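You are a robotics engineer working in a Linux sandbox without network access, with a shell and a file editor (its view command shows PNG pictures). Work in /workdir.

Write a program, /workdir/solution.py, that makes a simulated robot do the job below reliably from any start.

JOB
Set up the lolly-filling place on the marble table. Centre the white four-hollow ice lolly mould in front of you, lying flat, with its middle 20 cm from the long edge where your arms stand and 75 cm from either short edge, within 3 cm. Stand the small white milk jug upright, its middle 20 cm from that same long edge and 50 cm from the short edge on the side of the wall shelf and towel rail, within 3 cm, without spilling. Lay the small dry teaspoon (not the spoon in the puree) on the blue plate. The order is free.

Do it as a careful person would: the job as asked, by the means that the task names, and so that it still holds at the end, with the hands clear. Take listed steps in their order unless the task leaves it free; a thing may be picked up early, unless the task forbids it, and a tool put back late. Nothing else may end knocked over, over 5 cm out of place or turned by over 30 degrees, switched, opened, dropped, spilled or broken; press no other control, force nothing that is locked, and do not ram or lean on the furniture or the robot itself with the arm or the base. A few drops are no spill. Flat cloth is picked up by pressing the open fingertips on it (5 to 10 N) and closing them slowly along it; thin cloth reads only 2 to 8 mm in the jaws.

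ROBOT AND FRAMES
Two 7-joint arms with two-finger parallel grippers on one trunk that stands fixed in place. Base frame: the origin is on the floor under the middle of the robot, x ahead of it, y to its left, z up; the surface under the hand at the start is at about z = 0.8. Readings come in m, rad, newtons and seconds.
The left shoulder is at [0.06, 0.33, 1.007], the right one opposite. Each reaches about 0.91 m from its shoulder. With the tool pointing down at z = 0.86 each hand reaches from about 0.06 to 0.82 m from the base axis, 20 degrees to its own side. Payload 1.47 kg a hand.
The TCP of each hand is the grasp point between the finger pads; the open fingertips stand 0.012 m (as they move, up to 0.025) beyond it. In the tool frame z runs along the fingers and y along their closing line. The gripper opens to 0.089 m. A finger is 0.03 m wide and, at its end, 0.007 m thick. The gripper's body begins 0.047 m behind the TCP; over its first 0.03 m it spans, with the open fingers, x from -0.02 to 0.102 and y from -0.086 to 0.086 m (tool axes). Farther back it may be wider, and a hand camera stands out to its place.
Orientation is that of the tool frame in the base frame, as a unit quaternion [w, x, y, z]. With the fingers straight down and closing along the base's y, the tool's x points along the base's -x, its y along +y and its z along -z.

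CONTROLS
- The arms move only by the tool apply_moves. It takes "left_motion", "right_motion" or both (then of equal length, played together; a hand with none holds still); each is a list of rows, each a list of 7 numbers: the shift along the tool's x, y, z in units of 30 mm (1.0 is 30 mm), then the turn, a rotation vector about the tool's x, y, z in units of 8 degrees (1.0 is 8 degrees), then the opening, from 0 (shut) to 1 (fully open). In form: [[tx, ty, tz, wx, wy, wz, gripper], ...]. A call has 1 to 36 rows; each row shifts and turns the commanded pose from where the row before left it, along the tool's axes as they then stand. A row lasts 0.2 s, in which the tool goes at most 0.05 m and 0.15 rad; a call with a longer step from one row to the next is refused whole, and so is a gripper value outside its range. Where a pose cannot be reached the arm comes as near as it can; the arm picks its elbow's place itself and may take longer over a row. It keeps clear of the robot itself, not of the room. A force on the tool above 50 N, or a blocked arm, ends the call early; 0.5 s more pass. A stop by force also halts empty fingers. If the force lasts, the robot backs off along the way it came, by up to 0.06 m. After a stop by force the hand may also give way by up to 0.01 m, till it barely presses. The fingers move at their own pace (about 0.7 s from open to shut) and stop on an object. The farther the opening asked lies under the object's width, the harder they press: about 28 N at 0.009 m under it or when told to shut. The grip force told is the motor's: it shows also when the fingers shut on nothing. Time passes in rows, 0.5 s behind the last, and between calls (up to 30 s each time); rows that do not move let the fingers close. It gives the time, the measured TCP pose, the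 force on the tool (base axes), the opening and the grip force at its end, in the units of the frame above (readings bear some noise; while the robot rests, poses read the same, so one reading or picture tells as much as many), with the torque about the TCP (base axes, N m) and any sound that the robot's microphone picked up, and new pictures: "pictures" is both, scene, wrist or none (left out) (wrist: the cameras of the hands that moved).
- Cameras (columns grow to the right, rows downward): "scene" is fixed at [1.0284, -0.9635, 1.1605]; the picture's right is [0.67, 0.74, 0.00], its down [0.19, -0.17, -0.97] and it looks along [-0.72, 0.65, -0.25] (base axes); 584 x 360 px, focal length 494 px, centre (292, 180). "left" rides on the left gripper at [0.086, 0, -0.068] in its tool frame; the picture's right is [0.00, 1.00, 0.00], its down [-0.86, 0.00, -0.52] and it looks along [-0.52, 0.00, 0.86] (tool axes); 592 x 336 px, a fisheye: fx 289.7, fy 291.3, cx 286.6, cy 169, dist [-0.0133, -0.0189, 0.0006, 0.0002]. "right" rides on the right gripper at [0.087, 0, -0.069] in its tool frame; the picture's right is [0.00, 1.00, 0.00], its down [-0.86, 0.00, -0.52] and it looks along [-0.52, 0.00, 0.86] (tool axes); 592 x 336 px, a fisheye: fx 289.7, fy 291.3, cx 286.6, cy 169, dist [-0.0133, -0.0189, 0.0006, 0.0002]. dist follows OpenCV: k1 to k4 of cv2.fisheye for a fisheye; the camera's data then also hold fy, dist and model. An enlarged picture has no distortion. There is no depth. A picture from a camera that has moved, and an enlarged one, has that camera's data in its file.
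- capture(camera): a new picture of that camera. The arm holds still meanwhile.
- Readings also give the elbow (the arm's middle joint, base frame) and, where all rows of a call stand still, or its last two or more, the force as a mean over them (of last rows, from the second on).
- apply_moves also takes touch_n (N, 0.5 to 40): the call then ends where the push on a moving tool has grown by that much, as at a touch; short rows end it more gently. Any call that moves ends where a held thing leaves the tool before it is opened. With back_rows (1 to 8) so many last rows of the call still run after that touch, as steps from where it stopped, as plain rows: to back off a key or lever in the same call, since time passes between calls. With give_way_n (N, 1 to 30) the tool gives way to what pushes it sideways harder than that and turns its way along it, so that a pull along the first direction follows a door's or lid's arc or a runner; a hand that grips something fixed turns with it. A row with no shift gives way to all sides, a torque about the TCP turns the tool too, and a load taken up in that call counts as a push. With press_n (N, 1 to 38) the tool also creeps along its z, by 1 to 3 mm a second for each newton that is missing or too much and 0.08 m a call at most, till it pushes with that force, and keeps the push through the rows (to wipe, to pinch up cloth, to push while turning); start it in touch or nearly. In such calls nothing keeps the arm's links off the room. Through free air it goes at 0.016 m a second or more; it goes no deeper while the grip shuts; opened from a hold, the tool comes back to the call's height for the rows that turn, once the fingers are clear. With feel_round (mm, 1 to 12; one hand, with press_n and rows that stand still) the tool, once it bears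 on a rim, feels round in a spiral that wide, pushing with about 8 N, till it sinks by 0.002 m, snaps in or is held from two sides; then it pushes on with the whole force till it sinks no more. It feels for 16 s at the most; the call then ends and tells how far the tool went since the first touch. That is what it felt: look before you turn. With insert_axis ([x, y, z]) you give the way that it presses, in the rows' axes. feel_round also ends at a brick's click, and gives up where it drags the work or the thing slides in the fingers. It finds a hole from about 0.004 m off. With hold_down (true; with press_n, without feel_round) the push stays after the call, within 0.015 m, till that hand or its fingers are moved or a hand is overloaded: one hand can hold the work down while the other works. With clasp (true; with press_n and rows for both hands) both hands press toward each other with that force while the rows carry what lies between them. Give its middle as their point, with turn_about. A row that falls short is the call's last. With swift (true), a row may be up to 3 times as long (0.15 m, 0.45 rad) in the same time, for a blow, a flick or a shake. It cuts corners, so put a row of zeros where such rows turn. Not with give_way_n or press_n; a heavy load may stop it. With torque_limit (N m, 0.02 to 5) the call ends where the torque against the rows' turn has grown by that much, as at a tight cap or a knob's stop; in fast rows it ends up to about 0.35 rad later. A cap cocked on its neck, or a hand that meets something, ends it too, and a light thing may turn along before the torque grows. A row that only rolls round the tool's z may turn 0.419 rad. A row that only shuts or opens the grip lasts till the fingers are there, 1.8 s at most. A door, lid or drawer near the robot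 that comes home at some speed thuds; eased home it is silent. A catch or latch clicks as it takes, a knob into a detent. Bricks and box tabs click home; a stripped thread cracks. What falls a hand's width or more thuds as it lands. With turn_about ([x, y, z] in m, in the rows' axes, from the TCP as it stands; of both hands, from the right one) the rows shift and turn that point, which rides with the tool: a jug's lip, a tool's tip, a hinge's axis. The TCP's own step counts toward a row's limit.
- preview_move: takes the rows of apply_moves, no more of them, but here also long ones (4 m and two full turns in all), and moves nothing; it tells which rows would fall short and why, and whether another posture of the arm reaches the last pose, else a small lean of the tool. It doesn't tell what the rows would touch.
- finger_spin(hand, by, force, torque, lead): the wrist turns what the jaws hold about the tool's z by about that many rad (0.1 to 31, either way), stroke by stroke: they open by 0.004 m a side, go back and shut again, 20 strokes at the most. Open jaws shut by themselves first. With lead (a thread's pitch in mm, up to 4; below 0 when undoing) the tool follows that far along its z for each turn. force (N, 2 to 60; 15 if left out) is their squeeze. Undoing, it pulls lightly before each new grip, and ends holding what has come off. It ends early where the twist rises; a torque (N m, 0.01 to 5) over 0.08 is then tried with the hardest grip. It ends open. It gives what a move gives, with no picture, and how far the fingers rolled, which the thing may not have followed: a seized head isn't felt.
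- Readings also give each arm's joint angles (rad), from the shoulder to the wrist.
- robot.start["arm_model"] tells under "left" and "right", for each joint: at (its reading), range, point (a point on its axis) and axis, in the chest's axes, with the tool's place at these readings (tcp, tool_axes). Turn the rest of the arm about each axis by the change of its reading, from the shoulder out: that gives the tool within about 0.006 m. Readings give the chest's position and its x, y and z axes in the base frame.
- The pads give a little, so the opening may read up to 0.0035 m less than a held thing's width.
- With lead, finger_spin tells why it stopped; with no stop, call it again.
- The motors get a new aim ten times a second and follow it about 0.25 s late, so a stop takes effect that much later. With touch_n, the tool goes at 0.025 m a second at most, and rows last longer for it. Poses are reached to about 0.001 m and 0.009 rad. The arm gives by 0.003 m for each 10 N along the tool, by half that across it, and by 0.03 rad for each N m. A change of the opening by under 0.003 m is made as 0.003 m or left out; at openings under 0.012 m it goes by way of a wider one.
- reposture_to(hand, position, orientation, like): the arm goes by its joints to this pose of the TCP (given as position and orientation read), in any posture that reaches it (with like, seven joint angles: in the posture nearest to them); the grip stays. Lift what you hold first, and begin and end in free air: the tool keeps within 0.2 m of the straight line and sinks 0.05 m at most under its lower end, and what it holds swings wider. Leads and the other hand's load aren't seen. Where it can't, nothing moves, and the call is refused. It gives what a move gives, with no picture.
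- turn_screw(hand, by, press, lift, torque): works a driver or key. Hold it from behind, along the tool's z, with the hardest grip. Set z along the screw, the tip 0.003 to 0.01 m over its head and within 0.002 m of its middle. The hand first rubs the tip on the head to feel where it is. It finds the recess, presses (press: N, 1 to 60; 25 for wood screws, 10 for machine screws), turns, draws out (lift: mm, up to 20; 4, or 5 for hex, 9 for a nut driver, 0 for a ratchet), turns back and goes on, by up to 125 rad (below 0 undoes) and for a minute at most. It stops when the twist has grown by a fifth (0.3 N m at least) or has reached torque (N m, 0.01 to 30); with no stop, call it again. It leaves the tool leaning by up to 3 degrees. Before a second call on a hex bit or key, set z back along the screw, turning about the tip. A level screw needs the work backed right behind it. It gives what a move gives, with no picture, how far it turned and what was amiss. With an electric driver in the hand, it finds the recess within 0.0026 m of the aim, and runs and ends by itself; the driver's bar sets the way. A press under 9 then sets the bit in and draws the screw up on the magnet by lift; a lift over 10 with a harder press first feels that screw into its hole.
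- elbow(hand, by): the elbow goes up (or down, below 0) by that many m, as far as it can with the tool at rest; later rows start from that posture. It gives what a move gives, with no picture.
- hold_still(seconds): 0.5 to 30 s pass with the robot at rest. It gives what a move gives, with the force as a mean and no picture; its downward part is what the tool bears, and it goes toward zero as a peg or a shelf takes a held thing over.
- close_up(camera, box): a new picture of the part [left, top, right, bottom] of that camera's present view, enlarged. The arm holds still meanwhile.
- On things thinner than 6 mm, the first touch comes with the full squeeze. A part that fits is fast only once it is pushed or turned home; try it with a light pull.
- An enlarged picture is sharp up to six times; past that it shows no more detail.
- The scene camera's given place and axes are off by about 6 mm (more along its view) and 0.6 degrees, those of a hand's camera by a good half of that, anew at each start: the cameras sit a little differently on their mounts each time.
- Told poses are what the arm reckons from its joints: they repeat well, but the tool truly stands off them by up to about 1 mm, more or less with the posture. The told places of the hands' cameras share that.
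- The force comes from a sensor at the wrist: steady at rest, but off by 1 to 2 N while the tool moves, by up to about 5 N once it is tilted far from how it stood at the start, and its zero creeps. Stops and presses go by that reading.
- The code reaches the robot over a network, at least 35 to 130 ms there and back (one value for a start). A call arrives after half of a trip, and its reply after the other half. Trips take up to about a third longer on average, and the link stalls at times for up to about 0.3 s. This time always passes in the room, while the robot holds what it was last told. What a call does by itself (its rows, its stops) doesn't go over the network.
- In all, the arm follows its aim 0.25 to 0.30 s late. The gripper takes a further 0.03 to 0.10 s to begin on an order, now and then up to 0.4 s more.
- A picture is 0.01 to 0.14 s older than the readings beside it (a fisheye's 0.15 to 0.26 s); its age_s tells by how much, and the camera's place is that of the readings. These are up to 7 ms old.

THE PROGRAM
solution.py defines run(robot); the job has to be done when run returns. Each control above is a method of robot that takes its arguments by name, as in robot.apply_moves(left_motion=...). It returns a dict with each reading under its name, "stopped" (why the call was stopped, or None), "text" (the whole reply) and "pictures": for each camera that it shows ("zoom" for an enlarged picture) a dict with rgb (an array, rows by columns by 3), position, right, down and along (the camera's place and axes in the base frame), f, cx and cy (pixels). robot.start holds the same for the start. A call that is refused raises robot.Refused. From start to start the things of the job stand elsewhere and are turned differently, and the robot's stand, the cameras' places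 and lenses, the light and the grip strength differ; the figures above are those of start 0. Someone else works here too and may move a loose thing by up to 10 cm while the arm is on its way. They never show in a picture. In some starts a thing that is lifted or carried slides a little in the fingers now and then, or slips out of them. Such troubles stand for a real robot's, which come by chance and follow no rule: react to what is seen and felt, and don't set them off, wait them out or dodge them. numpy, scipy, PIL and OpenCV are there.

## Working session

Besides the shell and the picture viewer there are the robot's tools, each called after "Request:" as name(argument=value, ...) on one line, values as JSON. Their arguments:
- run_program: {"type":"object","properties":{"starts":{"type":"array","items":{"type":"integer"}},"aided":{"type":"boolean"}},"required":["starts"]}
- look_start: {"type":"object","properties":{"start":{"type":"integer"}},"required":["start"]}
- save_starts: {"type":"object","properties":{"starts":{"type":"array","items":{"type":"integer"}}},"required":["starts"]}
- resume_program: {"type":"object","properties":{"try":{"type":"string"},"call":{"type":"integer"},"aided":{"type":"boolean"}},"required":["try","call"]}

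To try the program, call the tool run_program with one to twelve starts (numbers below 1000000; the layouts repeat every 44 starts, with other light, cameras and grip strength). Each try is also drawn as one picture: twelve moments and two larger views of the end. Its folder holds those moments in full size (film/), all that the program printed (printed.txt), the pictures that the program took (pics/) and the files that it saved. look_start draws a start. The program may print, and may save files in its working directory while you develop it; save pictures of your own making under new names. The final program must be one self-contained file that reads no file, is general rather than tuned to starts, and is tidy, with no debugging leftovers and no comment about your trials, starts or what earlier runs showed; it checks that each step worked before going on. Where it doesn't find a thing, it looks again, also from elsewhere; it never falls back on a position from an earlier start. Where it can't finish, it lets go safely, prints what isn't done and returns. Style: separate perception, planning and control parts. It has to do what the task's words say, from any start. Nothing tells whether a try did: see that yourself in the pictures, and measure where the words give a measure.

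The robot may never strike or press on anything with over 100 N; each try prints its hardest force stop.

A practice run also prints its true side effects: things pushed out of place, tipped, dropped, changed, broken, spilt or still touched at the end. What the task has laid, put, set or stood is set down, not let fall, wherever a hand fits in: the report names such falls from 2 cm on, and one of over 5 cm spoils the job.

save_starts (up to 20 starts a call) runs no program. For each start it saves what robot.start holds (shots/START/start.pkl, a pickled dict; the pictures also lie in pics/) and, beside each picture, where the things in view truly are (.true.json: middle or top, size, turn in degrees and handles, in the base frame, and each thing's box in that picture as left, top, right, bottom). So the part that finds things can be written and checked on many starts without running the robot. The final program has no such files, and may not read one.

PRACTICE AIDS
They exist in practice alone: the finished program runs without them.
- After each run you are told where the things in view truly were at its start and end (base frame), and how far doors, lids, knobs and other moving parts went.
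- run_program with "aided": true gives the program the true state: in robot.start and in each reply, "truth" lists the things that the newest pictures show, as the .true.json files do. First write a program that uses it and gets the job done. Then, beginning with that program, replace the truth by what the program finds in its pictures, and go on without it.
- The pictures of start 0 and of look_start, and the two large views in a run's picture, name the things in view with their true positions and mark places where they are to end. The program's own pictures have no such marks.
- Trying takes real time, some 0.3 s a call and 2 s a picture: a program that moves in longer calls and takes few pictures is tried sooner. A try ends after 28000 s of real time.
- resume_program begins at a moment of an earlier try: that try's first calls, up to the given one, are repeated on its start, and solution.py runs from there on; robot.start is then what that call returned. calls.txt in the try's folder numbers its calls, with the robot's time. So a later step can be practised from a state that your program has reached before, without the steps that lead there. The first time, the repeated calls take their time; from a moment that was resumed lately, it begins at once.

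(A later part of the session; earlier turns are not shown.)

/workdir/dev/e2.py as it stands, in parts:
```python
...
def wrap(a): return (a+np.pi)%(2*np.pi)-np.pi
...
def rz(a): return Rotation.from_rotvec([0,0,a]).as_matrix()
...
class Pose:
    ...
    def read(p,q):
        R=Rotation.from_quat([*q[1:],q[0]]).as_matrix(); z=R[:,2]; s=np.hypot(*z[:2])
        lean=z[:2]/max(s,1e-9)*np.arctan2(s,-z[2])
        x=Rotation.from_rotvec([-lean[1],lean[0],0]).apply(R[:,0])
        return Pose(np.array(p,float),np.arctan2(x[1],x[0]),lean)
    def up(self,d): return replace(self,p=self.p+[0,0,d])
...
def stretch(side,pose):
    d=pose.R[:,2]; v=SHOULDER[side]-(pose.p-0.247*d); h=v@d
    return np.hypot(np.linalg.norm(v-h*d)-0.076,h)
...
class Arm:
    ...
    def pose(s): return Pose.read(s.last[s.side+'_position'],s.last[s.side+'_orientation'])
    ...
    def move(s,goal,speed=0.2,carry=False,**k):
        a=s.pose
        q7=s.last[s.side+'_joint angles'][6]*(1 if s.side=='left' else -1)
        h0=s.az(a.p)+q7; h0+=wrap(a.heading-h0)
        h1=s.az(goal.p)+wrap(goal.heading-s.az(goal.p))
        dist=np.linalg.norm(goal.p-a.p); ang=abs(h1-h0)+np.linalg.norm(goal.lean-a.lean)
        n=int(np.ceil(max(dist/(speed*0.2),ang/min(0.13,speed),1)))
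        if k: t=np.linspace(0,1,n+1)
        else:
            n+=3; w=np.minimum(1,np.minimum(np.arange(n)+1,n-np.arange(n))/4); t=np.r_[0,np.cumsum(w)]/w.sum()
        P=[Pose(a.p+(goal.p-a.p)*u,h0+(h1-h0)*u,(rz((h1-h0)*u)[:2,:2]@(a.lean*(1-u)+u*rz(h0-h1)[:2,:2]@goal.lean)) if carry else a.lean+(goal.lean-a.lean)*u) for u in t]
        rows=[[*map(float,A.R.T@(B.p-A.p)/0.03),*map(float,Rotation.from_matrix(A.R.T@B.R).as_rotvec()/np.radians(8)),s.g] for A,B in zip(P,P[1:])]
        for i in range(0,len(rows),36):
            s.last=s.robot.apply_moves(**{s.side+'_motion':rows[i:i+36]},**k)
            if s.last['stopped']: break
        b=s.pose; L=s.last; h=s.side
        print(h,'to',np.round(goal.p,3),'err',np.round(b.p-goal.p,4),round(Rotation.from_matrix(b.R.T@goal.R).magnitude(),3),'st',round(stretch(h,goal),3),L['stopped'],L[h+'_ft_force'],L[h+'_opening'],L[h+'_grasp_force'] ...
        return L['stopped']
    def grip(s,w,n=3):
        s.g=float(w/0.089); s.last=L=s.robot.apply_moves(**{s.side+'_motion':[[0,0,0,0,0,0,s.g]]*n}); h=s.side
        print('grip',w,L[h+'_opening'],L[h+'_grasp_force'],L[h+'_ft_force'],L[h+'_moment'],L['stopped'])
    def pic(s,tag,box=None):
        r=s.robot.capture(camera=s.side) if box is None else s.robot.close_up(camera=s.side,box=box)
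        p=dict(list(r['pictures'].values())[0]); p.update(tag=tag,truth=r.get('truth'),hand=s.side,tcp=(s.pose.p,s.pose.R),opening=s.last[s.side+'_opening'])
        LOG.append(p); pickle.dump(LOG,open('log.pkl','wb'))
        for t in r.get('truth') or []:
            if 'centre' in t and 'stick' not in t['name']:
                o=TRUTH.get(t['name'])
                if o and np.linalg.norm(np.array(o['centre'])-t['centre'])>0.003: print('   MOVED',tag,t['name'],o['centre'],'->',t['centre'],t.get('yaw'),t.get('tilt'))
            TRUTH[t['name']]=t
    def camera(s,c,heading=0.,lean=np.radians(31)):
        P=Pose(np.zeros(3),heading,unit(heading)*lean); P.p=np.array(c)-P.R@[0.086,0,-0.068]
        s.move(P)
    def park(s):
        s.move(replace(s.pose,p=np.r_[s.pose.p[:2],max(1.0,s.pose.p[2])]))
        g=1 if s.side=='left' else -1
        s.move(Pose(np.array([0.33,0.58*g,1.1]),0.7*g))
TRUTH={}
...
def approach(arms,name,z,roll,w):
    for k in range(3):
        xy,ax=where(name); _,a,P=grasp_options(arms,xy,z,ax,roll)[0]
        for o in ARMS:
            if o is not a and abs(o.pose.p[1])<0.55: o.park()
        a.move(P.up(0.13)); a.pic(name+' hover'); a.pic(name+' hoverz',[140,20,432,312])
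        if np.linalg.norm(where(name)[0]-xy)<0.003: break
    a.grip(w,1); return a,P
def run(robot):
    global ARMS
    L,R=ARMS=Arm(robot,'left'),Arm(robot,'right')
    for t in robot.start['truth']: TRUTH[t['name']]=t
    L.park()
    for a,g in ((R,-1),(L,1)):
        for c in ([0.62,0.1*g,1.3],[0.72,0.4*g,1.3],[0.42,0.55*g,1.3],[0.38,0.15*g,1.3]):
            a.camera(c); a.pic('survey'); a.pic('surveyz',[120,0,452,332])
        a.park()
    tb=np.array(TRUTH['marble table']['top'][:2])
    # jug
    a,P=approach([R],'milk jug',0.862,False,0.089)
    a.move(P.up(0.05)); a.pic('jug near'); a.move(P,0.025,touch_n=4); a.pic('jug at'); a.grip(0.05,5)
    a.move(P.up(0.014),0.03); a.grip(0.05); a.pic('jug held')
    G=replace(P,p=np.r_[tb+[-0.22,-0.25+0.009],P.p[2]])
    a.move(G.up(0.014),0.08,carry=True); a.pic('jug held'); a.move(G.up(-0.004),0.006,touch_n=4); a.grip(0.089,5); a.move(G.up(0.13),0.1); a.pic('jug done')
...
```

View /workdir/v.png

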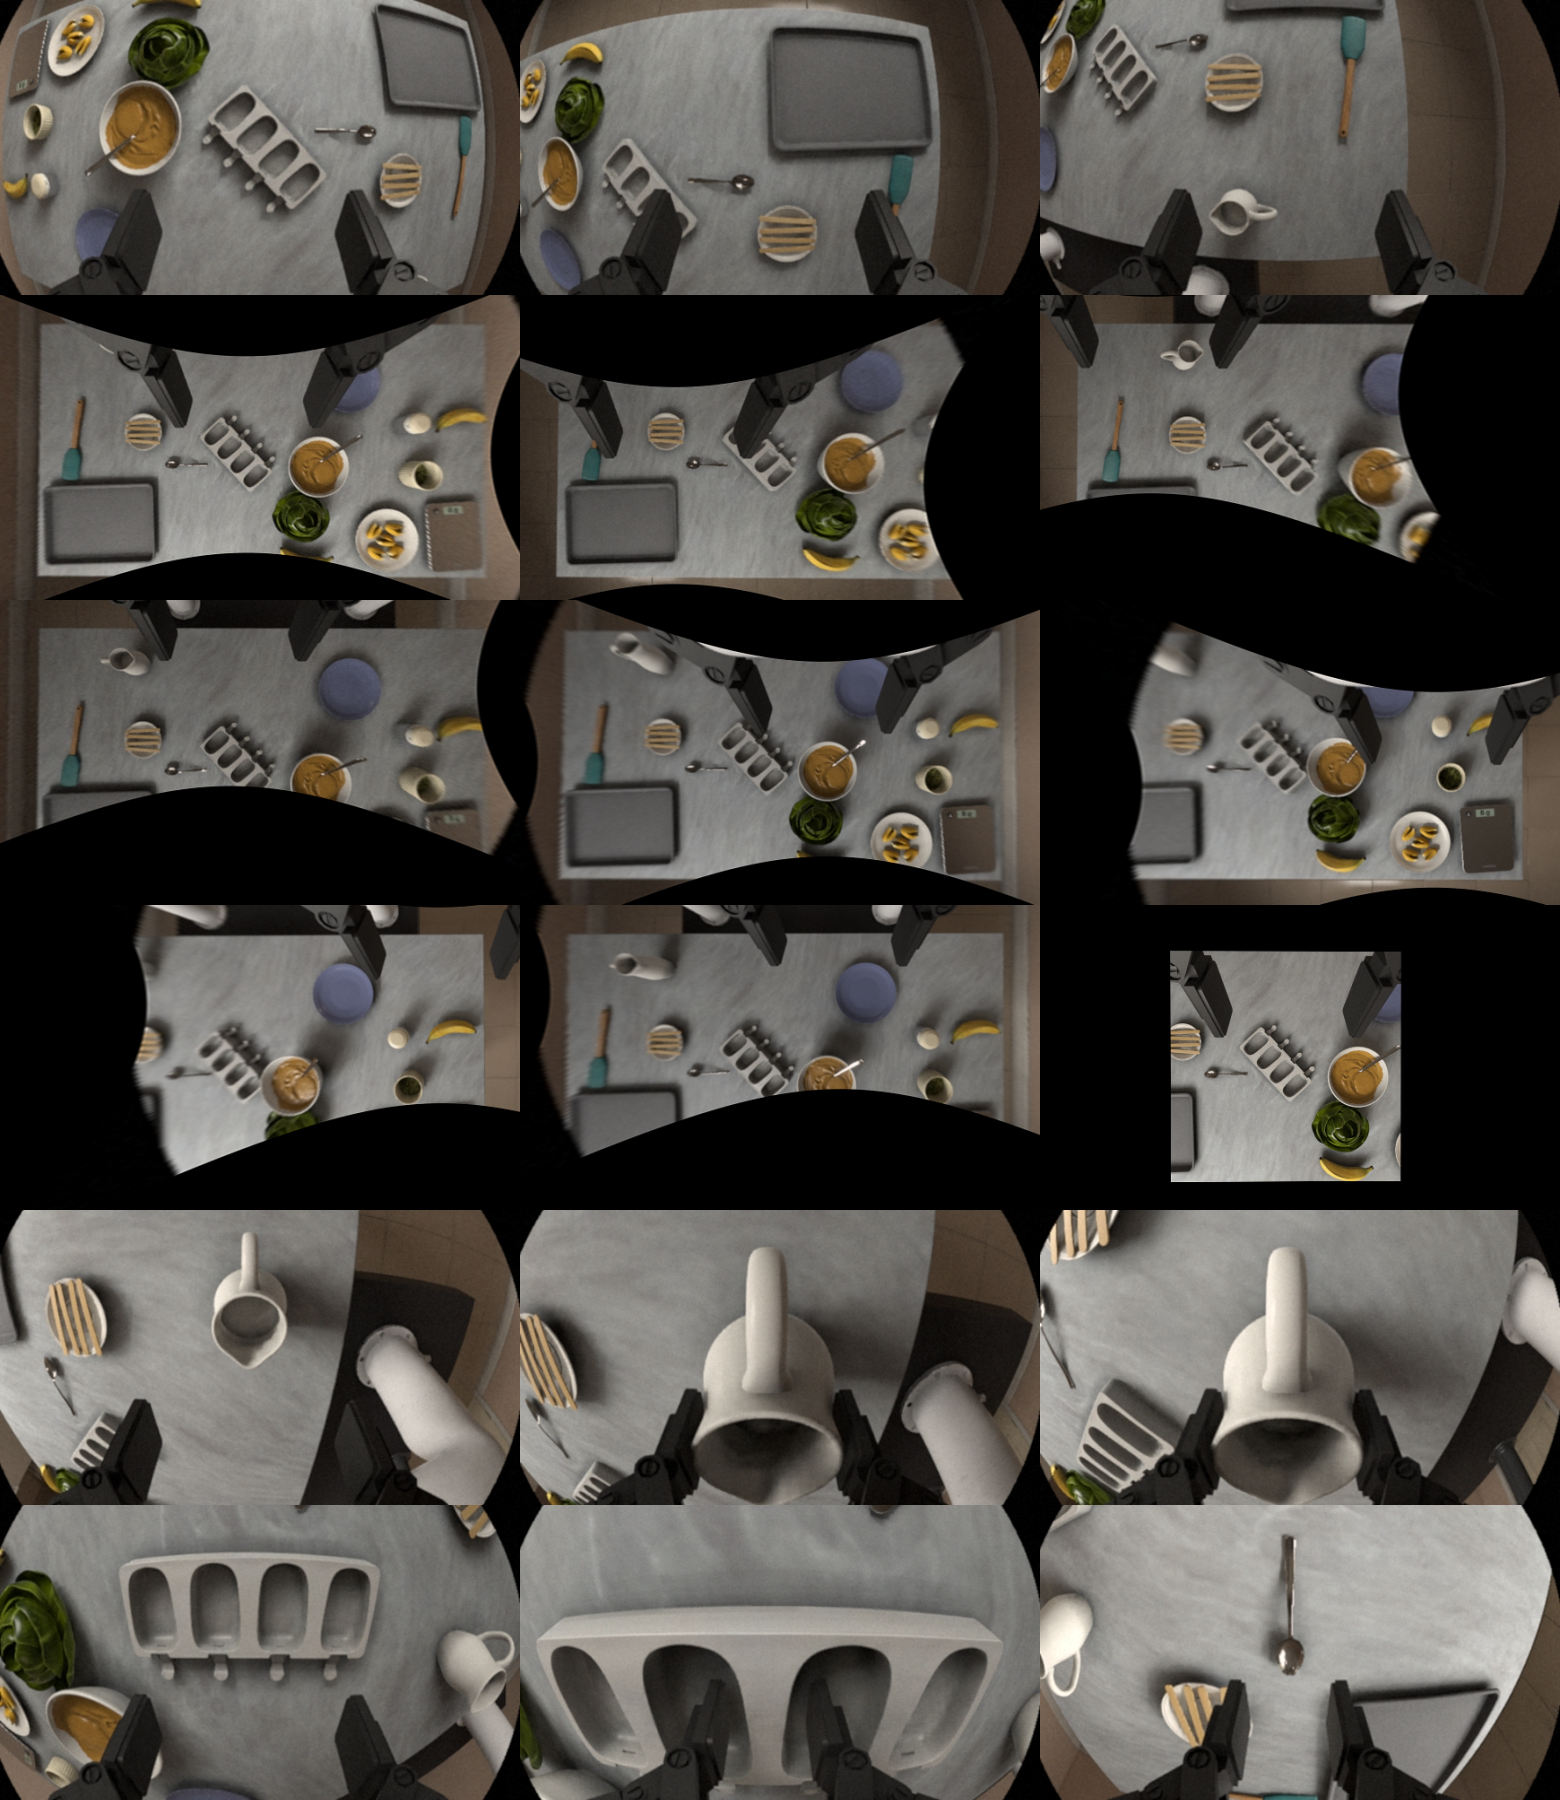

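```bash
cd /workdir; python3 - <<'E'
s=open('dev/e2.py').read()
s=s[:s.index('def run(robot):')]
s=s.replace("""        print(h,'to',np.round(goal.p,3),'err',np.round(b.p-goal.p,4),round(Rotation.from_matrix(b.R.T@goal.R).magnitude(),3),'st',round(stretch(h,goal),3),L['stopped'],L[h+'_ft_force'],L[h+'_opening'],L[h+'_grasp_force'],L[h+'_joint angles'],L['clock'])
""","""        say(h,'to',np.round(goal.p,3),'lean',int(np.degrees(np.linalg.norm(goal.lean))),'err',np.round(b.p-goal.p,4),round(Rotation.from_matrix(b.R.T@goal.R).magnitude(),3),'st',round(stretch(h,goal),3),(L['stopped'] or '')[:70],L[h+'_ft_force'],L[h+'_opening'],'elb',L[h+'_elbow'][2],L[h+'_joint angles'],L['clock'],L.get('sound',''))
        note(L,'move')
""")
s=s.replace("print('grip'","say('grip'")
a=s.index("        for t in r.get('truth') or []:"); b=s.index("    def camera")
s=s[:a]+"        note(r,tag)\n"+s[b:]
s=s.replace("a.pic(name+' hoverz',[140,20,432,312])","")
s=s.replace("[120,0,452,332]","")
s+='''
OUT=open('trace.txt','w')
def say(*a): print(*a,file=OUT,flush=True)
def note(r,tag):
    for t in r.get('truth') or []:
        if 'centre' in t and 'stick' not in t['name'] and t['name']!='banana':
            o=TRUTH.get(t['name'])
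            if o and np.linalg.norm(np.array(o['centre'])-t['centre'])>0.003: say('   MOVED',tag,t['name'],o['centre'],'->',t['centre'],t.get('yaw'),t.get('tilt'))
        TRUTH[t['name']]=t
def lost(a): return a.last[a.side+'_opening']<0.002 or 'left the tool' in (a.last['stopped'] or '')
def retreat(a,w):
    a.grip(w,5); a.move(a.pose.up(0.13),0.1); a.pic('after')
def run(robot):
    global ARMS
    L,R=ARMS=Arm(robot,'left'),Arm(robot,'right')
    note(robot.start,'start')
    L.park()
    for a,g in ((R,-1),(L,1)):
        for c,l in (([0.42,0.12*g,1.3],20),([0.62,0.1*g,1.3],31),([0.66,0.45*g,1.3],31),([0.42,0.55*g,1.3],20)):
            a.camera(c,0.,np.radians(l)); a.pic('survey')
        a.park()
    tb=np.array(TRUTH['marble table']['top'][:2])
    for k in range(3):
        a,P=approach([R],'milk jug',0.862,False,0.089)
        a.move(P.up(0.05)); a.move(P,0.025,touch_n=4); a.pic('jug at'); a.grip(0.05,5)
        G=replace(P,p=np.r_[tb+[-0.22,-0.25+0.009],P.p[2]])
        ok=not lost(a) and not a.move(P.up(0.014),0.03) and not a.move(G.up(0.014),0.08,carry=True)
        if ok: a.pic('jug held'); a.move(G.up(-0.004),0.006,touch_n=4)
        retreat(a,0.089)
        if ok: break
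    for k in range(3):
        a,P=approach(ARMS,'ice lolly mould',0.812,False,0.04)
        a.move(P.up(0.025)); a.move(P,0.025,touch_n=4); a.grip(0.0,5)
        d=wrap(-np.pi/2-np.radians(TRUTH['ice lolly mould']['yaw']))
        G=Pose(np.r_[tb+[-0.22+0.009,0],P.p[2]],P.heading+d,rz(d)[:2,:2]@P.lean); G.p[:2]-=0.025*G.R[:2,2]
        ok=not lost(a) and not a.move(P.up(0.014),0.03) and not a.move(G.up(0.014),0.1,carry=True)
        if ok: a.pic('mould held'); a.move(G.up(-0.004),0.006,touch_n=4)
        retreat(a,0.04)
        if ok: break
    arms=ARMS
    for k in range(4):
        a,P=approach(arms,'teaspoon',0.801,True,0.018)
        a.move(P.up(0.014)); a.move(P.up(-0.005),0.006,touch_n=3); a.move(a.pose.up(0.001),0.02); P=a.pose; a.grip(0.0,5)
        if a is R: xy=tb+[-0.03,-0.07]; xy[1]=max(xy[1],0); z=0; h=0.02
        else: xy=np.array(TRUTH['side plate']['centre'][:2]); z=0.006; h=0.04
        G=replace(P,p=np.r_[xy,P.p[2]+z]); G.p[:2]-=0.025*G.R[:2,2]
        ok=not lost(a) and not a.move(P.up(h),0.05) and not a.move(G.up(h),0.1,carry=True)
        if ok: a.pic('spoon held'); a.move(G.up(0.012)); a.move(G.up(-0.004),0.006,touch_n=3)
        retreat(a,0.026)
        if ok and a is L: break
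        if ok: arms=[L]
    a.park()
    for a,g in ((R,-1),(L,1)):
        a.grip(0.089,1)
        for c in ([0.5,0.15*g,1.25],):
            a.camera(c,0.,np.radians(20)); a.pic('final')
        a.park()
'''
open('dev/e3.py','w').write(s)
E
cp dev/e3.py solution.py
```

```text
(no output)
```

Request:
run_program(starts=[1,2,5,10,23,28], aided=true)

```text
start 1: the program ran to its end; ended at 205 s after 103 calls; force stops 0; side effects: none; picture: runs/005_start1/film.png
truly, at the start (base frame, m): milk jug middle [0.4, -0.418, 0.85], turned -90.0 degrees; marble table top [0.7, 0.0, 0.8], turned -90.0 degrees; teaspoon middle [0.75, -0.25, 0.807], turned -90.0 degrees; dessert plate top [0.48, 0.28, 0.806], turned -90.0 degrees; ice lolly mould middle [0.704, -0.072, 0.813], turned -137.0 degrees; lolly stick middle [0.614, -0.385, 0.821], turned -87.0 degrees; lolly stick middle [0.634, -0.385, 0.821], turned -92.0 degrees; lolly stick middle [0.655, -0.385, 0.821], turned -88.0 degrees; saucer middle [0.645, -0.385, 0.81], turned -90.0 degrees; lolly stick middle [0.676, -0.385, 0.821], turned -94.0 degrees; side plate middle [0.48, 0.28, 0.81], turned -90.0 degrees; spoon middle [0.719, 0.196, 0.857], turned -50.0 degrees; bowl middle [0.752, 0.157, 0.837], turned -90.0 degrees
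truly, at the end (base frame, m): milk jug middle [0.48, -0.261, 0.85], turned -90.0 degrees; marble table top [0.7, 0.0, 0.8], turned -90.0 degrees; teaspoon middle [0.482, 0.277, 0.813], turned -87.0 degrees; dessert plate top [0.48, 0.28, 0.806], turned -90.0 degrees; ice lolly mould middle [0.47, -0.001, 0.813], turned -90.0 degrees; banana middle [0.6, 0.63, 0.819], turned -78.0 degrees; dial middle [0.62, 0.47, 0.848], turned to 0.0 degrees (shut 0.0, open 355.0); kitchen timer middle [0.62, 0.47, 0.817], turned -102.0 degrees; lolly stick middle [0.614, -0.385, 0.821], turned -87.0 degrees; side plate middle [0.48, 0.28, 0.81], turned -90.0 degrees
truly, parts that move: dial turns from 0 (shut) to 355 (open) degrees: 0 at the start, 0 to 0 on the way, 0 at the end

start 2: the program ran to its end; ended at 241 s after 120 calls; force stops 0; side effects: none; picture: runs/005_start2/film.png
truly, at the start (base frame, m): milk jug middle [0.4, -0.318, 0.85], turned -90.0 degrees; marble table top [0.7, 0.1, 0.8], turned -90.0 degrees; teaspoon middle [0.75, -0.15, 0.807], turned -90.0 degrees; dessert plate top [0.48, 0.38, 0.806], turned -90.0 degrees; ice lolly mould middle [0.704, 0.028, 0.813], turned -137.0 degrees; lolly stick middle [0.614, -0.285, 0.821], turned -87.0 degrees; lolly stick middle [0.634, -0.285, 0.821], turned -92.0 degrees; lolly stick middle [0.655, -0.285, 0.821], turned -88.0 degrees; saucer middle [0.645, -0.285, 0.81], turned -90.0 degrees; lolly stick middle [0.676, -0.285, 0.821], turned -94.0 degrees; side plate middle [0.48, 0.38, 0.81], turned -90.0 degrees
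truly, at the end (base frame, m): milk jug middle [0.48, -0.16, 0.85], turned -91.0 degrees; marble table top [0.7, 0.1, 0.8], turned -90.0 degrees; teaspoon middle [0.48, 0.377, 0.813], turned -91.0 degrees; dessert plate top [0.48, 0.38, 0.806], turned -90.0 degrees; ice lolly mould middle [0.474, 0.099, 0.813], turned -90.0 degrees; dial middle [0.62, 0.57, 0.848], turned to 0.0 degrees (shut 0.0, open 355.0); side plate middle [0.48, 0.38, 0.81], turned -90.0 degrees; kitchen timer middle [0.62, 0.57, 0.817], turned -102.0 degrees; banana middle [0.6, 0.73, 0.819], turned -78.0 degrees
truly, parts that move: dial turns from 0 (shut) to 355 (open) degrees: 0 at the start, 0 to 0 on the way, 0 at the end

start 5: the program ran to its end; ended at 201 s after 97 calls; force stops 0; side effects: none; picture: runs/005_start5/film.png
truly, at the start (base frame, m): milk jug middle [0.3, -0.268, 0.85], turned -90.0 degrees; marble table top [0.6, 0.15, 0.8], turned -90.0 degrees; teaspoon middle [0.65, -0.1, 0.807], turned -90.0 degrees; dessert plate top [0.38, 0.43, 0.806], turned -90.0 degrees; ice lolly mould middle [0.604, 0.078, 0.813], turned -137.0 degrees; lolly stick middle [0.514, -0.235, 0.821], turned -87.0 degrees; lolly stick middle [0.534, -0.235, 0.821], turned -92.0 degrees; lolly stick middle [0.555, -0.235, 0.821], turned -88.0 degrees; saucer middle [0.545, -0.235, 0.81], turned -90.0 degrees; lolly stick middle [0.576, -0.235, 0.821], turned -94.0 degrees; spoon middle [0.619, 0.346, 0.857], turned -50.0 degrees; bowl middle [0.652, 0.307, 0.837], turned -90.0 degrees; side plate middle [0.38, 0.43, 0.81], turned -90.0 degrees; lettuce middle [0.808, 0.269, 0.844], turned -90.0 degrees; silicone spatula middle [0.57, -0.47, 0.806], turned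 -8.0 degrees
truly, at the end (base frame, m): milk jug middle [0.379, -0.109, 0.85], turned -90.0 degrees; marble table top [0.6, 0.15, 0.8], turned -90.0 degrees; teaspoon middle [0.381, 0.426, 0.813], turned -91.0 degrees; dessert plate top [0.38, 0.43, 0.806], turned -90.0 degrees; ice lolly mould middle [0.371, 0.15, 0.813], turned -90.0 degrees; dial middle [0.52, 0.62, 0.848], turned to 0.0 degrees (shut 0.0, open 355.0); side plate middle [0.38, 0.43, 0.81], turned -90.0 degrees; kitchen timer middle [0.52, 0.62, 0.817], turned -102.0 degrees; banana middle [0.5, 0.78, 0.819], turned -78.0 degrees; silicone spatula middle [0.57, -0.47, 0.806], turned -8.0 degrees
truly, parts that move: dial turns from 0 (shut) to 355 (open) degrees: 0 at the start, 0 to 0 on the way, 0 at the end

start 10: the program ran to its end; ended at 202 s after 110 calls; force stops 0; side effects: none; picture: runs/005_start10/film.png
truly, at the start (base frame, m): milk jug middle [0.4, -0.468, 0.85], turned -90.0 degrees; marble table top [0.7, -0.05, 0.8], turned -90.0 degrees; teaspoon middle [0.75, -0.3, 0.807], turned -90.0 degrees; dessert plate top [0.48, 0.23, 0.806], turned -90.0 degrees; ice lolly mould middle [0.704, -0.122, 0.813], turned -137.0 degrees; side plate middle [0.48, 0.23, 0.81], turned -90.0 degrees; spoon middle [0.719, 0.146, 0.857], turned -50.0 degrees; bowl middle [0.752, 0.107, 0.837], turned -90.0 degrees; lolly stick middle [0.614, -0.435, 0.821], turned -87.0 degrees; lolly stick middle [0.634, -0.435, 0.821], turned -92.0 degrees; lolly stick middle [0.655, -0.435, 0.821], turned -88.0 degrees; saucer middle [0.645, -0.435, 0.81], turned -90.0 degrees; dial middle [0.62, 0.42, 0.848], turned to 0.0 degrees (shut 0.0, open 355.0); kitchen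 timer middle [0.62, 0.42, 0.817], turned -102.0 degrees; lolly stick middle [0.676, -0.435, 0.821], turned -94.0 degrees
truly, at the end (base frame, m): milk jug middle [0.48, -0.31, 0.85], turned -90.0 degrees; marble table top [0.7, -0.05, 0.8], turned -90.0 degrees; teaspoon middle [0.618, 0.077, 0.807], turned -83.0 degrees; dessert plate top [0.48, 0.23, 0.806], turned -90.0 degrees; ice lolly mould middle [0.472, -0.049, 0.813], turned -90.0 degrees; banana middle [0.6, 0.58, 0.819], turned -78.0 degrees; dial middle [0.62, 0.42, 0.848], turned to 0.0 degrees (shut 0.0, open 355.0); lolly stick middle [0.614, -0.435, 0.821], turned -87.0 degrees; kitchen timer middle [0.62, 0.42, 0.817], turned -102.0 degrees; lolly stick middle [0.634, -0.435, 0.821], turned -92.0 degrees
truly, parts that move: dial turns from 0 (shut) to 355 (open) degrees: 0 at the start, 0 to 0 on the way, 0 at the end

start 23: the program ran to its end; ended at 210 s after 106 calls; force stops 0; side effects: none; picture: runs/005_start23/film.png
truly, at the start (base frame, m): milk jug middle [0.35, -0.268, 0.85], turned -90.0 degrees; marble table top [0.65, 0.15, 0.8], turned -90.0 degrees; teaspoon middle [0.7, -0.1, 0.807], turned -90.0 degrees; dessert plate top [0.43, 0.43, 0.806], turned -90.0 degrees; ice lolly mould middle [0.654, 0.078, 0.813], turned -137.0 degrees; lolly stick middle [0.564, -0.235, 0.821], turned -87.0 degrees; lolly stick middle [0.584, -0.235, 0.821], turned -92.0 degrees; lolly stick middle [0.605, -0.235, 0.821], turned -88.0 degrees; saucer middle [0.595, -0.235, 0.81], turned -90.0 degrees; lolly stick middle [0.626, -0.235, 0.821], turned -94.0 degrees; side plate middle [0.43, 0.43, 0.81], turned -90.0 degrees
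truly, at the end (base frame, m): milk jug middle [0.431, -0.107, 0.85], turned -88.0 degrees; marble table top [0.65, 0.15, 0.8], turned -90.0 degrees; teaspoon middle [0.429, 0.427, 0.813], turned -91.0 degrees; dessert plate top [0.43, 0.43, 0.806], turned -90.0 degrees; ice lolly mould middle [0.423, 0.151, 0.813], turned -90.0 degrees; side plate middle [0.43, 0.43, 0.81], turned -90.0 degrees; dial middle [0.57, 0.62, 0.848], turned to 0.0 degrees (shut 0.0, open 355.0); kitchen timer middle [0.57, 0.62, 0.817], turned -102.0 degrees; banana middle [0.55, 0.78, 0.819], turned -78.0 degrees; silicone spatula middle [0.62, -0.47, 0.806], turned -8.0 degrees
truly, parts that move: dial turns from 0 (shut) to 355 (open) degrees: 0 at the start, 0 to 0 on the way, 0 at the end

start 28: the program ran to its end; ended at 183 s after 93 calls; force stops 0; side effects: none; picture: runs/005_start28/film.png
truly, at the start (base frame, m): milk jug middle [0.3, -0.468, 0.85], turned -90.0 degrees; marble table top [0.6, -0.05, 0.8], turned -90.0 degrees; teaspoon middle [0.65, -0.3, 0.807], turned -90.0 degrees; dessert plate top [0.38, 0.23, 0.806], turned -90.0 degrees; ice lolly mould middle [0.604, -0.122, 0.813], turned -137.0 degrees; spoon middle [0.619, 0.146, 0.857], turned -50.0 degrees; bowl middle [0.652, 0.107, 0.837], turned -90.0 degrees; side plate middle [0.38, 0.23, 0.81], turned -90.0 degrees; lettuce middle [0.808, 0.069, 0.844], turned -90.0 degrees; dial middle [0.52, 0.42, 0.848], turned to 0.0 degrees (shut 0.0, open 355.0); kitchen timer middle [0.52, 0.42, 0.817], turned -102.0 degrees; lolly stick middle [0.514, -0.435, 0.821], turned -87.0 degrees; silicone spatula middle [0.57, -0.67, 0.806], turned -8.0 degrees; lolly stick middle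 [0.534, -0.435, 0.821], turned -92.0 degrees; saucer middle [0.545, -0.435, 0.81], turned -90.0 degrees; lolly stick middle [0.555, -0.435, 0.821], turned -88.0 degrees
truly, at the end (base frame, m): milk jug middle [0.38, -0.31, 0.85], turned -90.0 degrees; marble table top [0.6, -0.05, 0.8], turned -90.0 degrees; teaspoon middle [0.38, 0.227, 0.813], turned -90.0 degrees; dessert plate top [0.38, 0.23, 0.806], turned -90.0 degrees; ice lolly mould middle [0.371, -0.05, 0.813], turned -90.0 degrees; banana middle [0.5, 0.58, 0.819], turned -78.0 degrees; dial middle [0.52, 0.42, 0.848], turned to 0.0 degrees (shut 0.0, open 355.0); lolly stick middle [0.514, -0.435, 0.821], turned -87.0 degrees; lolly stick middle [0.534, -0.435, 0.821], turned -92.0 degrees; kitchen timer middle [0.52, 0.42, 0.817], turned -102.0 degrees; lolly stick middle [0.555, -0.435, 0.821], turned -88.0 degrees; saucer middle [0.545, -0.435, 0.81], turned -90.0 degrees; lolly stick middle [0.576, -0.435, 0.821], turned -94.0 degrees; silicone spatula middle [0.57, -0.67, 0.806], turned -8.0 degrees
truly, parts that move: dial turns from 0 (shut) to 355 (open) degrees: 0 at the start, 0 to 0 on the way, 0 at the end; kitchen scale tare button slides from 0 (shut) to 2 (open) mm: -0 at the start, -0 to -0 on the way, -0 at the end
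```

```bash
cd /workdir; for s in 1 2 5 10 23 28; do echo == $s; grep -E "MOVED|stopped|grip 0.0 |grip 0.05 " runs/005_start$s/trace.txt | sed -E 's/\[(-?[0-9.]+, ){6}(-?[0-9.]+)\]//; s/ +/ /g; s/stopped in row [0-9]+ \([a-z ]+\): //; s/the force on the tool changed[a-z ]*/TOUCH /; s/\[-?[0-9.]+, -?[0-9.]+, -?[0-9.]+\] \[.*//' | grep -v "MOVED.*held" | grep -v "MOVED after" | cut -c1-150 | grep -v "TOUCH.*0.06" ; echo minelb $(grep -o "elb [0-9.]*" runs/005_start$s/trace.txt | sort | head -1); done
```

```text
== 1
grip 0.05 0.0627 24.5 
 MOVED move milk jug [0.4, -0.418, 0.85] -> [0.4, -0.419, 0.863] -90.0 0
 MOVED move milk jug [0.4, -0.419, 0.863] -> [0.48, -0.26, 0.864] -90.0 0
 MOVED move milk jug [0.48, -0.26, 0.864] -> [0.48, -0.261, 0.85] -90.0 0
grip 0.0 0.0196 24.3 
 MOVED move ice lolly mould [0.704, -0.072, 0.813] -> [0.704, -0.073, 0.827] -137.0 0
 MOVED move ice lolly mould [0.704, -0.073, 0.827] -> [0.47, 0.0, 0.826] -90.0 0
right to [0.483 0. 0.832] lean 14 err [-0. -0.0004 0.0044] 0.005 st 0.416 TOUCH [-1.4, -0.6, 0.6] 0.0196 elb 1.272 86.5 
 MOVED move ice lolly mould [0.47, 0.0, 0.826] -> [0.47, -0.001, 0.813] -90.0 0
 MOVED move teaspoon [0.75, -0.25, 0.807] -> [0.781, -0.331, 0.807] -88.0 4
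right to [ 0.747 -0.247 0.821] lean 6 err [-0. 0.0004 0.006 ] 0.002 st 0.593 TOUCH [-0.5, 0.0, 0.6] 0.018 elb 1.158 101.3 
grip 0.0 0.0 20.3 
right to [ 0.777 -0.328 0.821] lean 8 err [ 0.0004 -0.0001 0.0068] 0.004 st 0.605 TOUCH [-0.2, 0.2, 0.5] 0.018 elb 1.1453 121.9 
grip 0.0 0.0068 24.7 
 MOVED move teaspoon [0.781, -0.331, 0.807] -> [0.781, -0.331, 0.827] -88.0 5
 MOVED move teaspoon [0.781, -0.331, 0.827] -> [0.67, -0.002, 0.826] -87.0 12
 MOVED move teaspoon [0.67, -0.002, 0.826] -> [0.671, -0.002, 0.818] -87.0 13
right to [0.666 0. 0.825] lean 9 err [-0.0009 -0. 0.0031] 0.003 st 0.583 TOUCH [0.2, -0.1, 0.7] 0.0068 elb 1.172 136.8 
 MOVED move teaspoon [0.671, -0.002, 0.818] -> [0.669, -0.002, 0.807] -87.0 13
left to [0.668 0.002 0.821] lean 3 err [ 0.0012 -0.0007 0.0052] 0.004 st 0.605 TOUCH [-0.1, 0.3, -0.3] 0.018 elb 1.134 159.1 
grip 0.0 0.0068 24.8 
 MOVED move teaspoon [0.669, -0.002, 0.807] -> [0.67, -0.003, 0.847] -87.0 7
 MOVED move teaspoon [0.67, -0.003, 0.847] -> [0.48, 0.278, 0.853] -87.0 7
 MOVED move teaspoon [0.48, 0.278, 0.853] -> [0.481, 0.276, 0.825] -87.0 7
left to [0.479 0.281 0.829] lean 3 err [0.001 0.0004 0.0044] 0.003 st 0.339 TOUCH [-0.2, 0.4, -1.0] 0.0068 elb 1.298 173.5 
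 MOVED move teaspoon [0.481, 0.276, 0.825] -> [0.481, 0.277, 0.813] -87.0 7
minelb elb 1.134
== 2
grip 0.05 0.0627 27.8 
 MOVED move milk jug [0.4, -0.318, 0.85] -> [0.4, -0.319, 0.865] -90.0 1
 MOVED move milk jug [0.4, -0.319, 0.865] -> [0.48, -0.16, 0.864] -90.0 1
 MOVED move milk jug [0.48, -0.16, 0.864] -> [0.48, -0.16, 0.85] -90.0 0
grip 0.0 0.0192 28.2 
 MOVED move ice lolly mould [0.704, 0.028, 0.813] -> [0.705, 0.027, 0.827] -137.0 0
 MOVED move ice lolly mould [0.705, 0.027, 0.827] -> [0.473, 0.101, 0.822] -90.0 1
left to [0.484 0.1 0.832] lean 12 err [ 0.0013 -0.0009 0.0106] 0.002 st 0.367 TOUCH [0.1, 0.3, -0.2] 0.0179 elb 1.2908 97.4 
 MOVED move ice lolly mould [0.473, 0.101, 0.822] -> [0.474, 0.099, 0.814] -90.0 1
right to [ 0.746 -0.148 0.821] lean 9 err [ 0.0004 -0.0008 0.0068] 0.007 st 0.598 TOUCH [-0.2, -0.2, 0.9] 0.0176 elb 1.148 119.3 
grip 0.0 0.0072 28.0 
 MOVED move teaspoon [0.75, -0.15, 0.807] -> [0.749, -0.15, 0.827] -91.0 0
 MOVED move teaspoon [0.749, -0.15, 0.827] -> [0.669, 0.028, 0.827] -91.0 0
 MOVED move teaspoon [0.669, 0.028, 0.827] -> [0.67, 0.027, 0.819] -91.0 0
right to [0.666 0.029 0.824] lean 8 err [0.0006 0.0004 0.0038] 0.002 st 0.595 TOUCH [-0.2, -0.3, 0.8] 0.0072 elb 1.153 132.8 
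 MOVED move teaspoon [0.67, 0.027, 0.819] -> [0.67, 0.028, 0.807] -92.0 0
left to [0.669 0.032 0.821] lean 3 err [-0.0001 -0.0007 0.0051] 0.003 st 0.592 TOUCH [0.2, 0.7, 0.2] 0.0184 elb 1.165 155.5 
grip 0.0 0.0067 27.6 
 MOVED move teaspoon [0.67, 0.028, 0.807] -> [0.67, 0.029, 0.848] -91.0 1
left to [0.479 0.38 0.873] lean 3 err [ 0.1107 -0.2044 -0.0042] 0.001 st 0.351 the held thing left the tool; the comma [0.2, 0.5, -0.3] 0.0 elb 1.2661
 MOVED move teaspoon [0.67, 0.029, 0.848] -> [0.615, 0.154, 0.807] -99.0 18
left to [0.615 0.157 0.821] lean 0 err [0.0001 0.0002 0.0043] 0.003 st 0.509 TOUCH [0.3, 0.4, -0.1] 0.0179 elb 1.233 176.5 
grip 0.0 0.0072 27.1 
left to [0.616 0.157 0.866] lean 0 err [-0.0003 0.0002 -0.0005] 0.0 st 0.516 the held thing left the tool; the comman [0.3, 0.3, -0.9] 0.0 elb 1.2451 
 MOVED move teaspoon [0.615, 0.154, 0.807] -> [0.613, 0.163, 0.807] -92.0 5
left to [0.613 0.166 0.821] lean 0 err [0.0001 0.0001 0.0043] 0.003 st 0.505 TOUCH [0.0, 0.3, 0.2] 0.0179 elb 1.236 195.0 
grip 0.0 0.0067 27.2 
 MOVED move teaspoon [0.613, 0.163, 0.807] -> [0.613, 0.163, 0.847] -91.0 6
 MOVED move teaspoon [0.613, 0.163, 0.847] -> [0.479, 0.377, 0.853] -91.0 6
 MOVED move teaspoon [0.479, 0.377, 0.853] -> [0.48, 0.377, 0.825] -91.0 6
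left to [0.48 0.38 0.828] lean 0 err [ 0. -0.0001 0.0039] 0.006 st 0.353 TOUCH [-0.2, 0.3, 0.1] 0.0067 elb 1.2961 209.6 
 MOVED move teaspoon [0.48, 0.377, 0.825] -> [0.48, 0.377, 0.813] -91.0 4
minelb elb 1.147
== 5
grip 0.05 0.0632 27.8 
 MOVED move milk jug [0.3, -0.268, 0.85] -> [0.3, -0.268, 0.864] -90.0 1
 MOVED move milk jug [0.3, -0.268, 0.864] -> [0.381, -0.109, 0.865] -90.0 0
 MOVED move milk jug [0.381, -0.109, 0.865] -> [0.379, -0.109, 0.85] -90.0 0
grip 0.0 0.0204 28.0 
 MOVED move ice lolly mould [0.604, 0.078, 0.813] -> [0.604, 0.078, 0.828] -137.0 0
 MOVED move ice lolly mould [0.604, 0.078, 0.828] -> [0.371, 0.15, 0.826] -90.0 0
left to [0.389 0.15 0.833] lean 0 err [ 0.0004 -0.0004 0.0041] 0.006 st 0.308 TOUCH [0.1, 0.3, 0.4] 0.0204 elb 1.3041 97.8 
 MOVED move ice lolly mould [0.371, 0.15, 0.826] -> [0.371, 0.15, 0.813] -90.0 0
right to [ 0.65 -0.097 0.821] lean 0 err [0.0009 0. 0.0043] 0.004 st 0.562 TOUCH [-0.2, -0.1, 0.8] 0.0175 elb 1.192 119.2 
grip 0.0 0.0068 27.6 
 MOVED move teaspoon [0.65, -0.1, 0.807] -> [0.65, -0.1, 0.827] -91.0 1
 MOVED move teaspoon [0.65, -0.1, 0.827] -> [0.57, 0.077, 0.827] -91.0 1
 MOVED move teaspoon [0.57, 0.077, 0.827] -> [0.57, 0.076, 0.82] -91.0 1
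right to [0.57 0.08 0.822] lean 0 err [0. 0.0001 0.0038] 0.0 st 0.581 TOUCH [0.0, 0.1, 0.5] 0.0068 elb 1.173 132.6 
 MOVED move teaspoon [0.57, 0.076, 0.82] -> [0.57, 0.077, 0.807] -91.0 1
left to [0.569 0.08 0.821] lean 0 err [-0.0003 0.0008 0.0039] 0.003 st 0.495 TOUCH [0.3, -0.2, 0.3] 0.0185 elb 1.242 154.7 
grip 0.0 0.0072 27.8 
 MOVED move teaspoon [0.569, 0.077, 0.807] -> [0.569, 0.076, 0.848] -91.0 5
 MOVED move teaspoon [0.569, 0.076, 0.848] -> [0.381, 0.427, 0.852] -91.0 5
 MOVED move teaspoon [0.381, 0.427, 0.852] -> [0.381, 0.426, 0.826] -91.0 5
left to [0.38 0.43 0.828] lean 0 err [ 0.0011 -0.0001 0.004 ] 0.002 st 0.268 TOUCH [0.5, 0.1, 0.1] 0.0068 elb 1.304 170.1 
 MOVED move teaspoon [0.381, 0.426, 0.826] -> [0.381, 0.426, 0.813] -91.0 4
minelb elb 1.173
== 10
grip 0.05 0.0632 28.7 
 MOVED move milk jug [0.4, -0.468, 0.85] -> [0.4, -0.468, 0.865] -90.0 0
 MOVED move milk jug [0.4, -0.468, 0.865] -> [0.481, -0.31, 0.861] -90.0 0
 MOVED move milk jug [0.481, -0.31, 0.861] -> [0.48, -0.31, 0.85] -90.0 0
grip 0.0 0.0199 27.7 
 MOVED move ice lolly mould [0.705, -0.122, 0.815] -> [0.472, -0.049, 0.816] -90.0 0
right to [ 0.486 -0.05 0.833] lean 6 err [-0.0001 0.0008 0.0153] 0.002 st 0.418 TOUCH [-1.0, -0.7, 2.5] 0.0172 elb 1.277 83.0 
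 MOVED move ice lolly mould [0.472, -0.049, 0.816] -> [0.472, -0.049, 0.813] -90.0 0
right to [ 0.749 -0.297 0.821] lean 3 err [ 0.0016 -0.0004 0.0048] 0.004 st 0.603 TOUCH [-0.6, 0.0, 1.0] 0.0181 elb 1.1409 97.7 
grip 0.0 0.0071 27.3 
 MOVED move teaspoon [0.75, -0.3, 0.807] -> [0.751, -0.3, 0.827] -91.0 7
 MOVED move teaspoon [0.751, -0.3, 0.827] -> [0.669, -0.003, 0.828] -92.0 11
 MOVED move teaspoon [0.669, -0.003, 0.828] -> [0.668, -0.002, 0.819] -92.0 11
right to [ 0.669 -0. 0.823] lean 3 err [0.0004 0.0005 0.0038] 0.005 st 0.607 TOUCH [-0.1, 0.0, 0.5] 0.0067 elb 1.1359 112.0 
 MOVED move teaspoon [0.668, -0.002, 0.819] -> [0.67, -0.002, 0.807] -92.0 12
left to [0.669 0.002 0.821] lean 3 err [-0.0006 -0.0006 0.0054] 0.002 st 0.606 TOUCH [-0.6, -0.2, 0.7] 0.0176 elb 1.1291 135.3 
grip 0.0 0.0067 27.4 
 MOVED move teaspoon [0.67, -0.002, 0.807] -> [0.668, -0.002, 0.847] -93.0 6
left to [0.479 0.231 0.873] lean 3 err [ 0.1081 -0.132 -0.0034] 0.003 st 0.359 the held thing left the tool; the comman [-0.5, -0.3, -0.7] 0.0 elb 1.2
 MOVED move teaspoon [0.668, -0.002, 0.847] -> [0.611, 0.077, 0.807] -86.0 5
left to [0.612 0.08 0.821] lean 0 err [0.0002 0.0004 0.0128] 0.002 st 0.533 TOUCH [-1.2, 0.0, 0.8] 0.0181 elb 1.2001 154.2 
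grip 0.0 0.0 22.1 
left to [0.613 0.08 0.821] lean 0 err [-0.0001 -0.0005 0.0122] 0.012 st 0.534 TOUCH [-0.8, 0.2, 0.3] 0.0181 elb 1.2 168.5 
grip 0.0 0.0 22.6 
 MOVED move teaspoon [0.613, 0.077, 0.807] -> [0.618, 0.077, 0.807] -83.0 13
minelb elb 1.115
== 23
grip 0.05 0.0629 27.9 
 MOVED move milk jug [0.35, -0.268, 0.85] -> [0.349, -0.268, 0.863] -90.0 0
 MOVED move milk jug [0.349, -0.268, 0.863] -> [0.43, -0.108, 0.857] -88.0 1
 MOVED move milk jug [0.43, -0.108, 0.857] -> [0.431, -0.108, 0.85] -88.0 1
 MOVED move ice lolly mould [0.654, 0.078, 0.813] -> [0.608, 0.116, 0.813] -134.0 0
left to [0.666 0.065 0.837] lean 0 err [-0.0005 0.0002 0.0129] 0.004 st 0.591 TOUCH [0.0, 0.1, 0.7] 0.0397 elb 1.1728 84.4 
grip 0.0 0.0 22.2 
grip 0.0 0.02 27.8 
 MOVED move ice lolly mould [0.608, 0.116, 0.813] -> [0.608, 0.117, 0.826] -134.0 1
 MOVED move ice lolly mould [0.608, 0.117, 0.826] -> [0.423, 0.151, 0.824] -90.0 2
left to [0.439 0.15 0.833] lean 0 err [ 0.0001 -0.0001 0.0063] 0.009 st 0.351 TOUCH [-0.1, -0.3, 0.5] 0.0197 elb 1.2978 107.0 
 MOVED move ice lolly mould [0.423, 0.151, 0.824] -> [0.423, 0.151, 0.813] -90.0 0
right to [ 0.699 -0.097 0.821] lean 3 err [0.0001 0.0004 0.0055] 0.007 st 0.594 TOUCH [-0.4, 0.0, 0.6] 0.0175 elb 1.1612 128.1 
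grip 0.0 0.0073 27.6 
 MOVED move teaspoon [0.7, -0.1, 0.807] -> [0.699, -0.1, 0.827] -90.0 0
 MOVED move teaspoon [0.699, -0.1, 0.827] -> [0.62, 0.076, 0.827] -90.0 0
 MOVED move teaspoon [0.62, 0.076, 0.827] -> [0.62, 0.076, 0.818] -90.0 0
right to [0.619 0.08 0.823] lean 2 err [-0. 0.0002 0.0039] 0.0 st 0.609 TOUCH [-0.6, -0.5, 0.2] 0.0073 elb 1.146 140.9 
 MOVED move teaspoon [0.62, 0.076, 0.818] -> [0.62, 0.077, 0.807] -90.0 0
left to [0.62 0.08 0.821] lean 0 err [-0.0002 -0.0006 0.004 ] 0.004 st 0.541 TOUCH [-0.2, -0.3, 1.0] 0.0175 elb 1.2108 163.8 
grip 0.0 0.0073 27.6 
 MOVED move teaspoon [0.62, 0.077, 0.807] -> [0.62, 0.077, 0.848] -91.0 1
 MOVED move teaspoon [0.62, 0.077, 0.848] -> [0.431, 0.427, 0.853] -91.0 1
 MOVED move teaspoon [0.431, 0.427, 0.853] -> [0.429, 0.427, 0.825] -91.0 0
left to [0.43 0.43 0.828] lean 0 err [0.0001 0. 0.0044] 0.002 st 0.315 TOUCH [0.2, 0.0, 0.2] 0.0073 elb 1.3019 179.1 
 MOVED move teaspoon [0.429, 0.427, 0.825] -> [0.429, 0.427, 0.813] -91.0 0
minelb elb 1.1059
== 28
grip 0.05 0.0633 23.6 
 MOVED move milk jug [0.3, -0.468, 0.85] -> [0.299, -0.469, 0.865] -90.0 0
 MOVED move milk jug [0.299, -0.469, 0.865] -> [0.381, -0.309, 0.866] -90.0 0
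 MOVED move milk jug [0.381, -0.309, 0.866] -> [0.38, -0.31, 0.85] -90.0 0
grip 0.0 0.0199 24.2 
 MOVED move ice lolly mould [0.604, -0.122, 0.813] -> [0.604, -0.122, 0.827] -137.0 0
 MOVED move ice lolly mould [0.604, -0.122, 0.827] -> [0.371, -0.051, 0.826] -90.0 0
right to [ 0.389 -0.05 0.833] lean 0 err [-0.0006 -0.0001 0.0042] 0.004 st 0.363 TOUCH [-0.5, -0.6, 0.3] 0.0199 elb 1.2911 86.5 
 MOVED move ice lolly mould [0.371, -0.051, 0.826] -> [0.371, -0.05, 0.813] -90.0 0
right to [ 0.65 -0.297 0.821] lean 0 err [0.0002 0.0009 0.0041] 0.007 st 0.519 TOUCH [0.0, -0.5, 0.0] 0.0178 elb 1.163 101.3 
grip 0.0 0.0073 23.3 
 MOVED move teaspoon [0.65, -0.3, 0.807] -> [0.65, -0.3, 0.827] -91.0 0
 MOVED move teaspoon [0.65, -0.3, 0.827] -> [0.57, -0.004, 0.828] -91.0 0
 MOVED move teaspoon [0.57, -0.004, 0.828] -> [0.569, -0.003, 0.818] -91.0 0
right to [0.57 0. 0.822] lean 0 err [0.0002 0.0002 0.0038] 0.0 st 0.537 TOUCH [0.0, -0.3, 0.2] 0.0073 elb 1.1551 115.5 
 MOVED move teaspoon [0.569, -0.003, 0.818] -> [0.57, -0.004, 0.807] -91.0 1
left to [ 0.57 -0.001 0.821] lean 0 err [-0.0005 -0.0002 0.0046] 0.006 st 0.536 TOUCH [0.3, 0.0, 0.0] 0.0175 elb 1.194 138.1 
grip 0.0 0.0066 22.9 
 MOVED move teaspoon [0.57, -0.004, 0.807] -> [0.57, -0.004, 0.847] -90.0 1
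 MOVED move teaspoon [0.57, -0.004, 0.847] -> [0.381, 0.228, 0.854] -90.0 0
 MOVED move teaspoon [0.381, 0.228, 0.854] -> [0.38, 0.227, 0.825] -90.0 1
left to [0.38 0.23 0.829] lean 0 err [0. 0.0003 0.0039] 0.005 st 0.268 TOUCH [0.2, -0.1, -0.2] 0.0066 elb 1.2983 152.5 
 MOVED move teaspoon [0.38, 0.227, 0.825] -> [0.38, 0.227, 0.813] -90.0 1
minelb elb 1.1551
```

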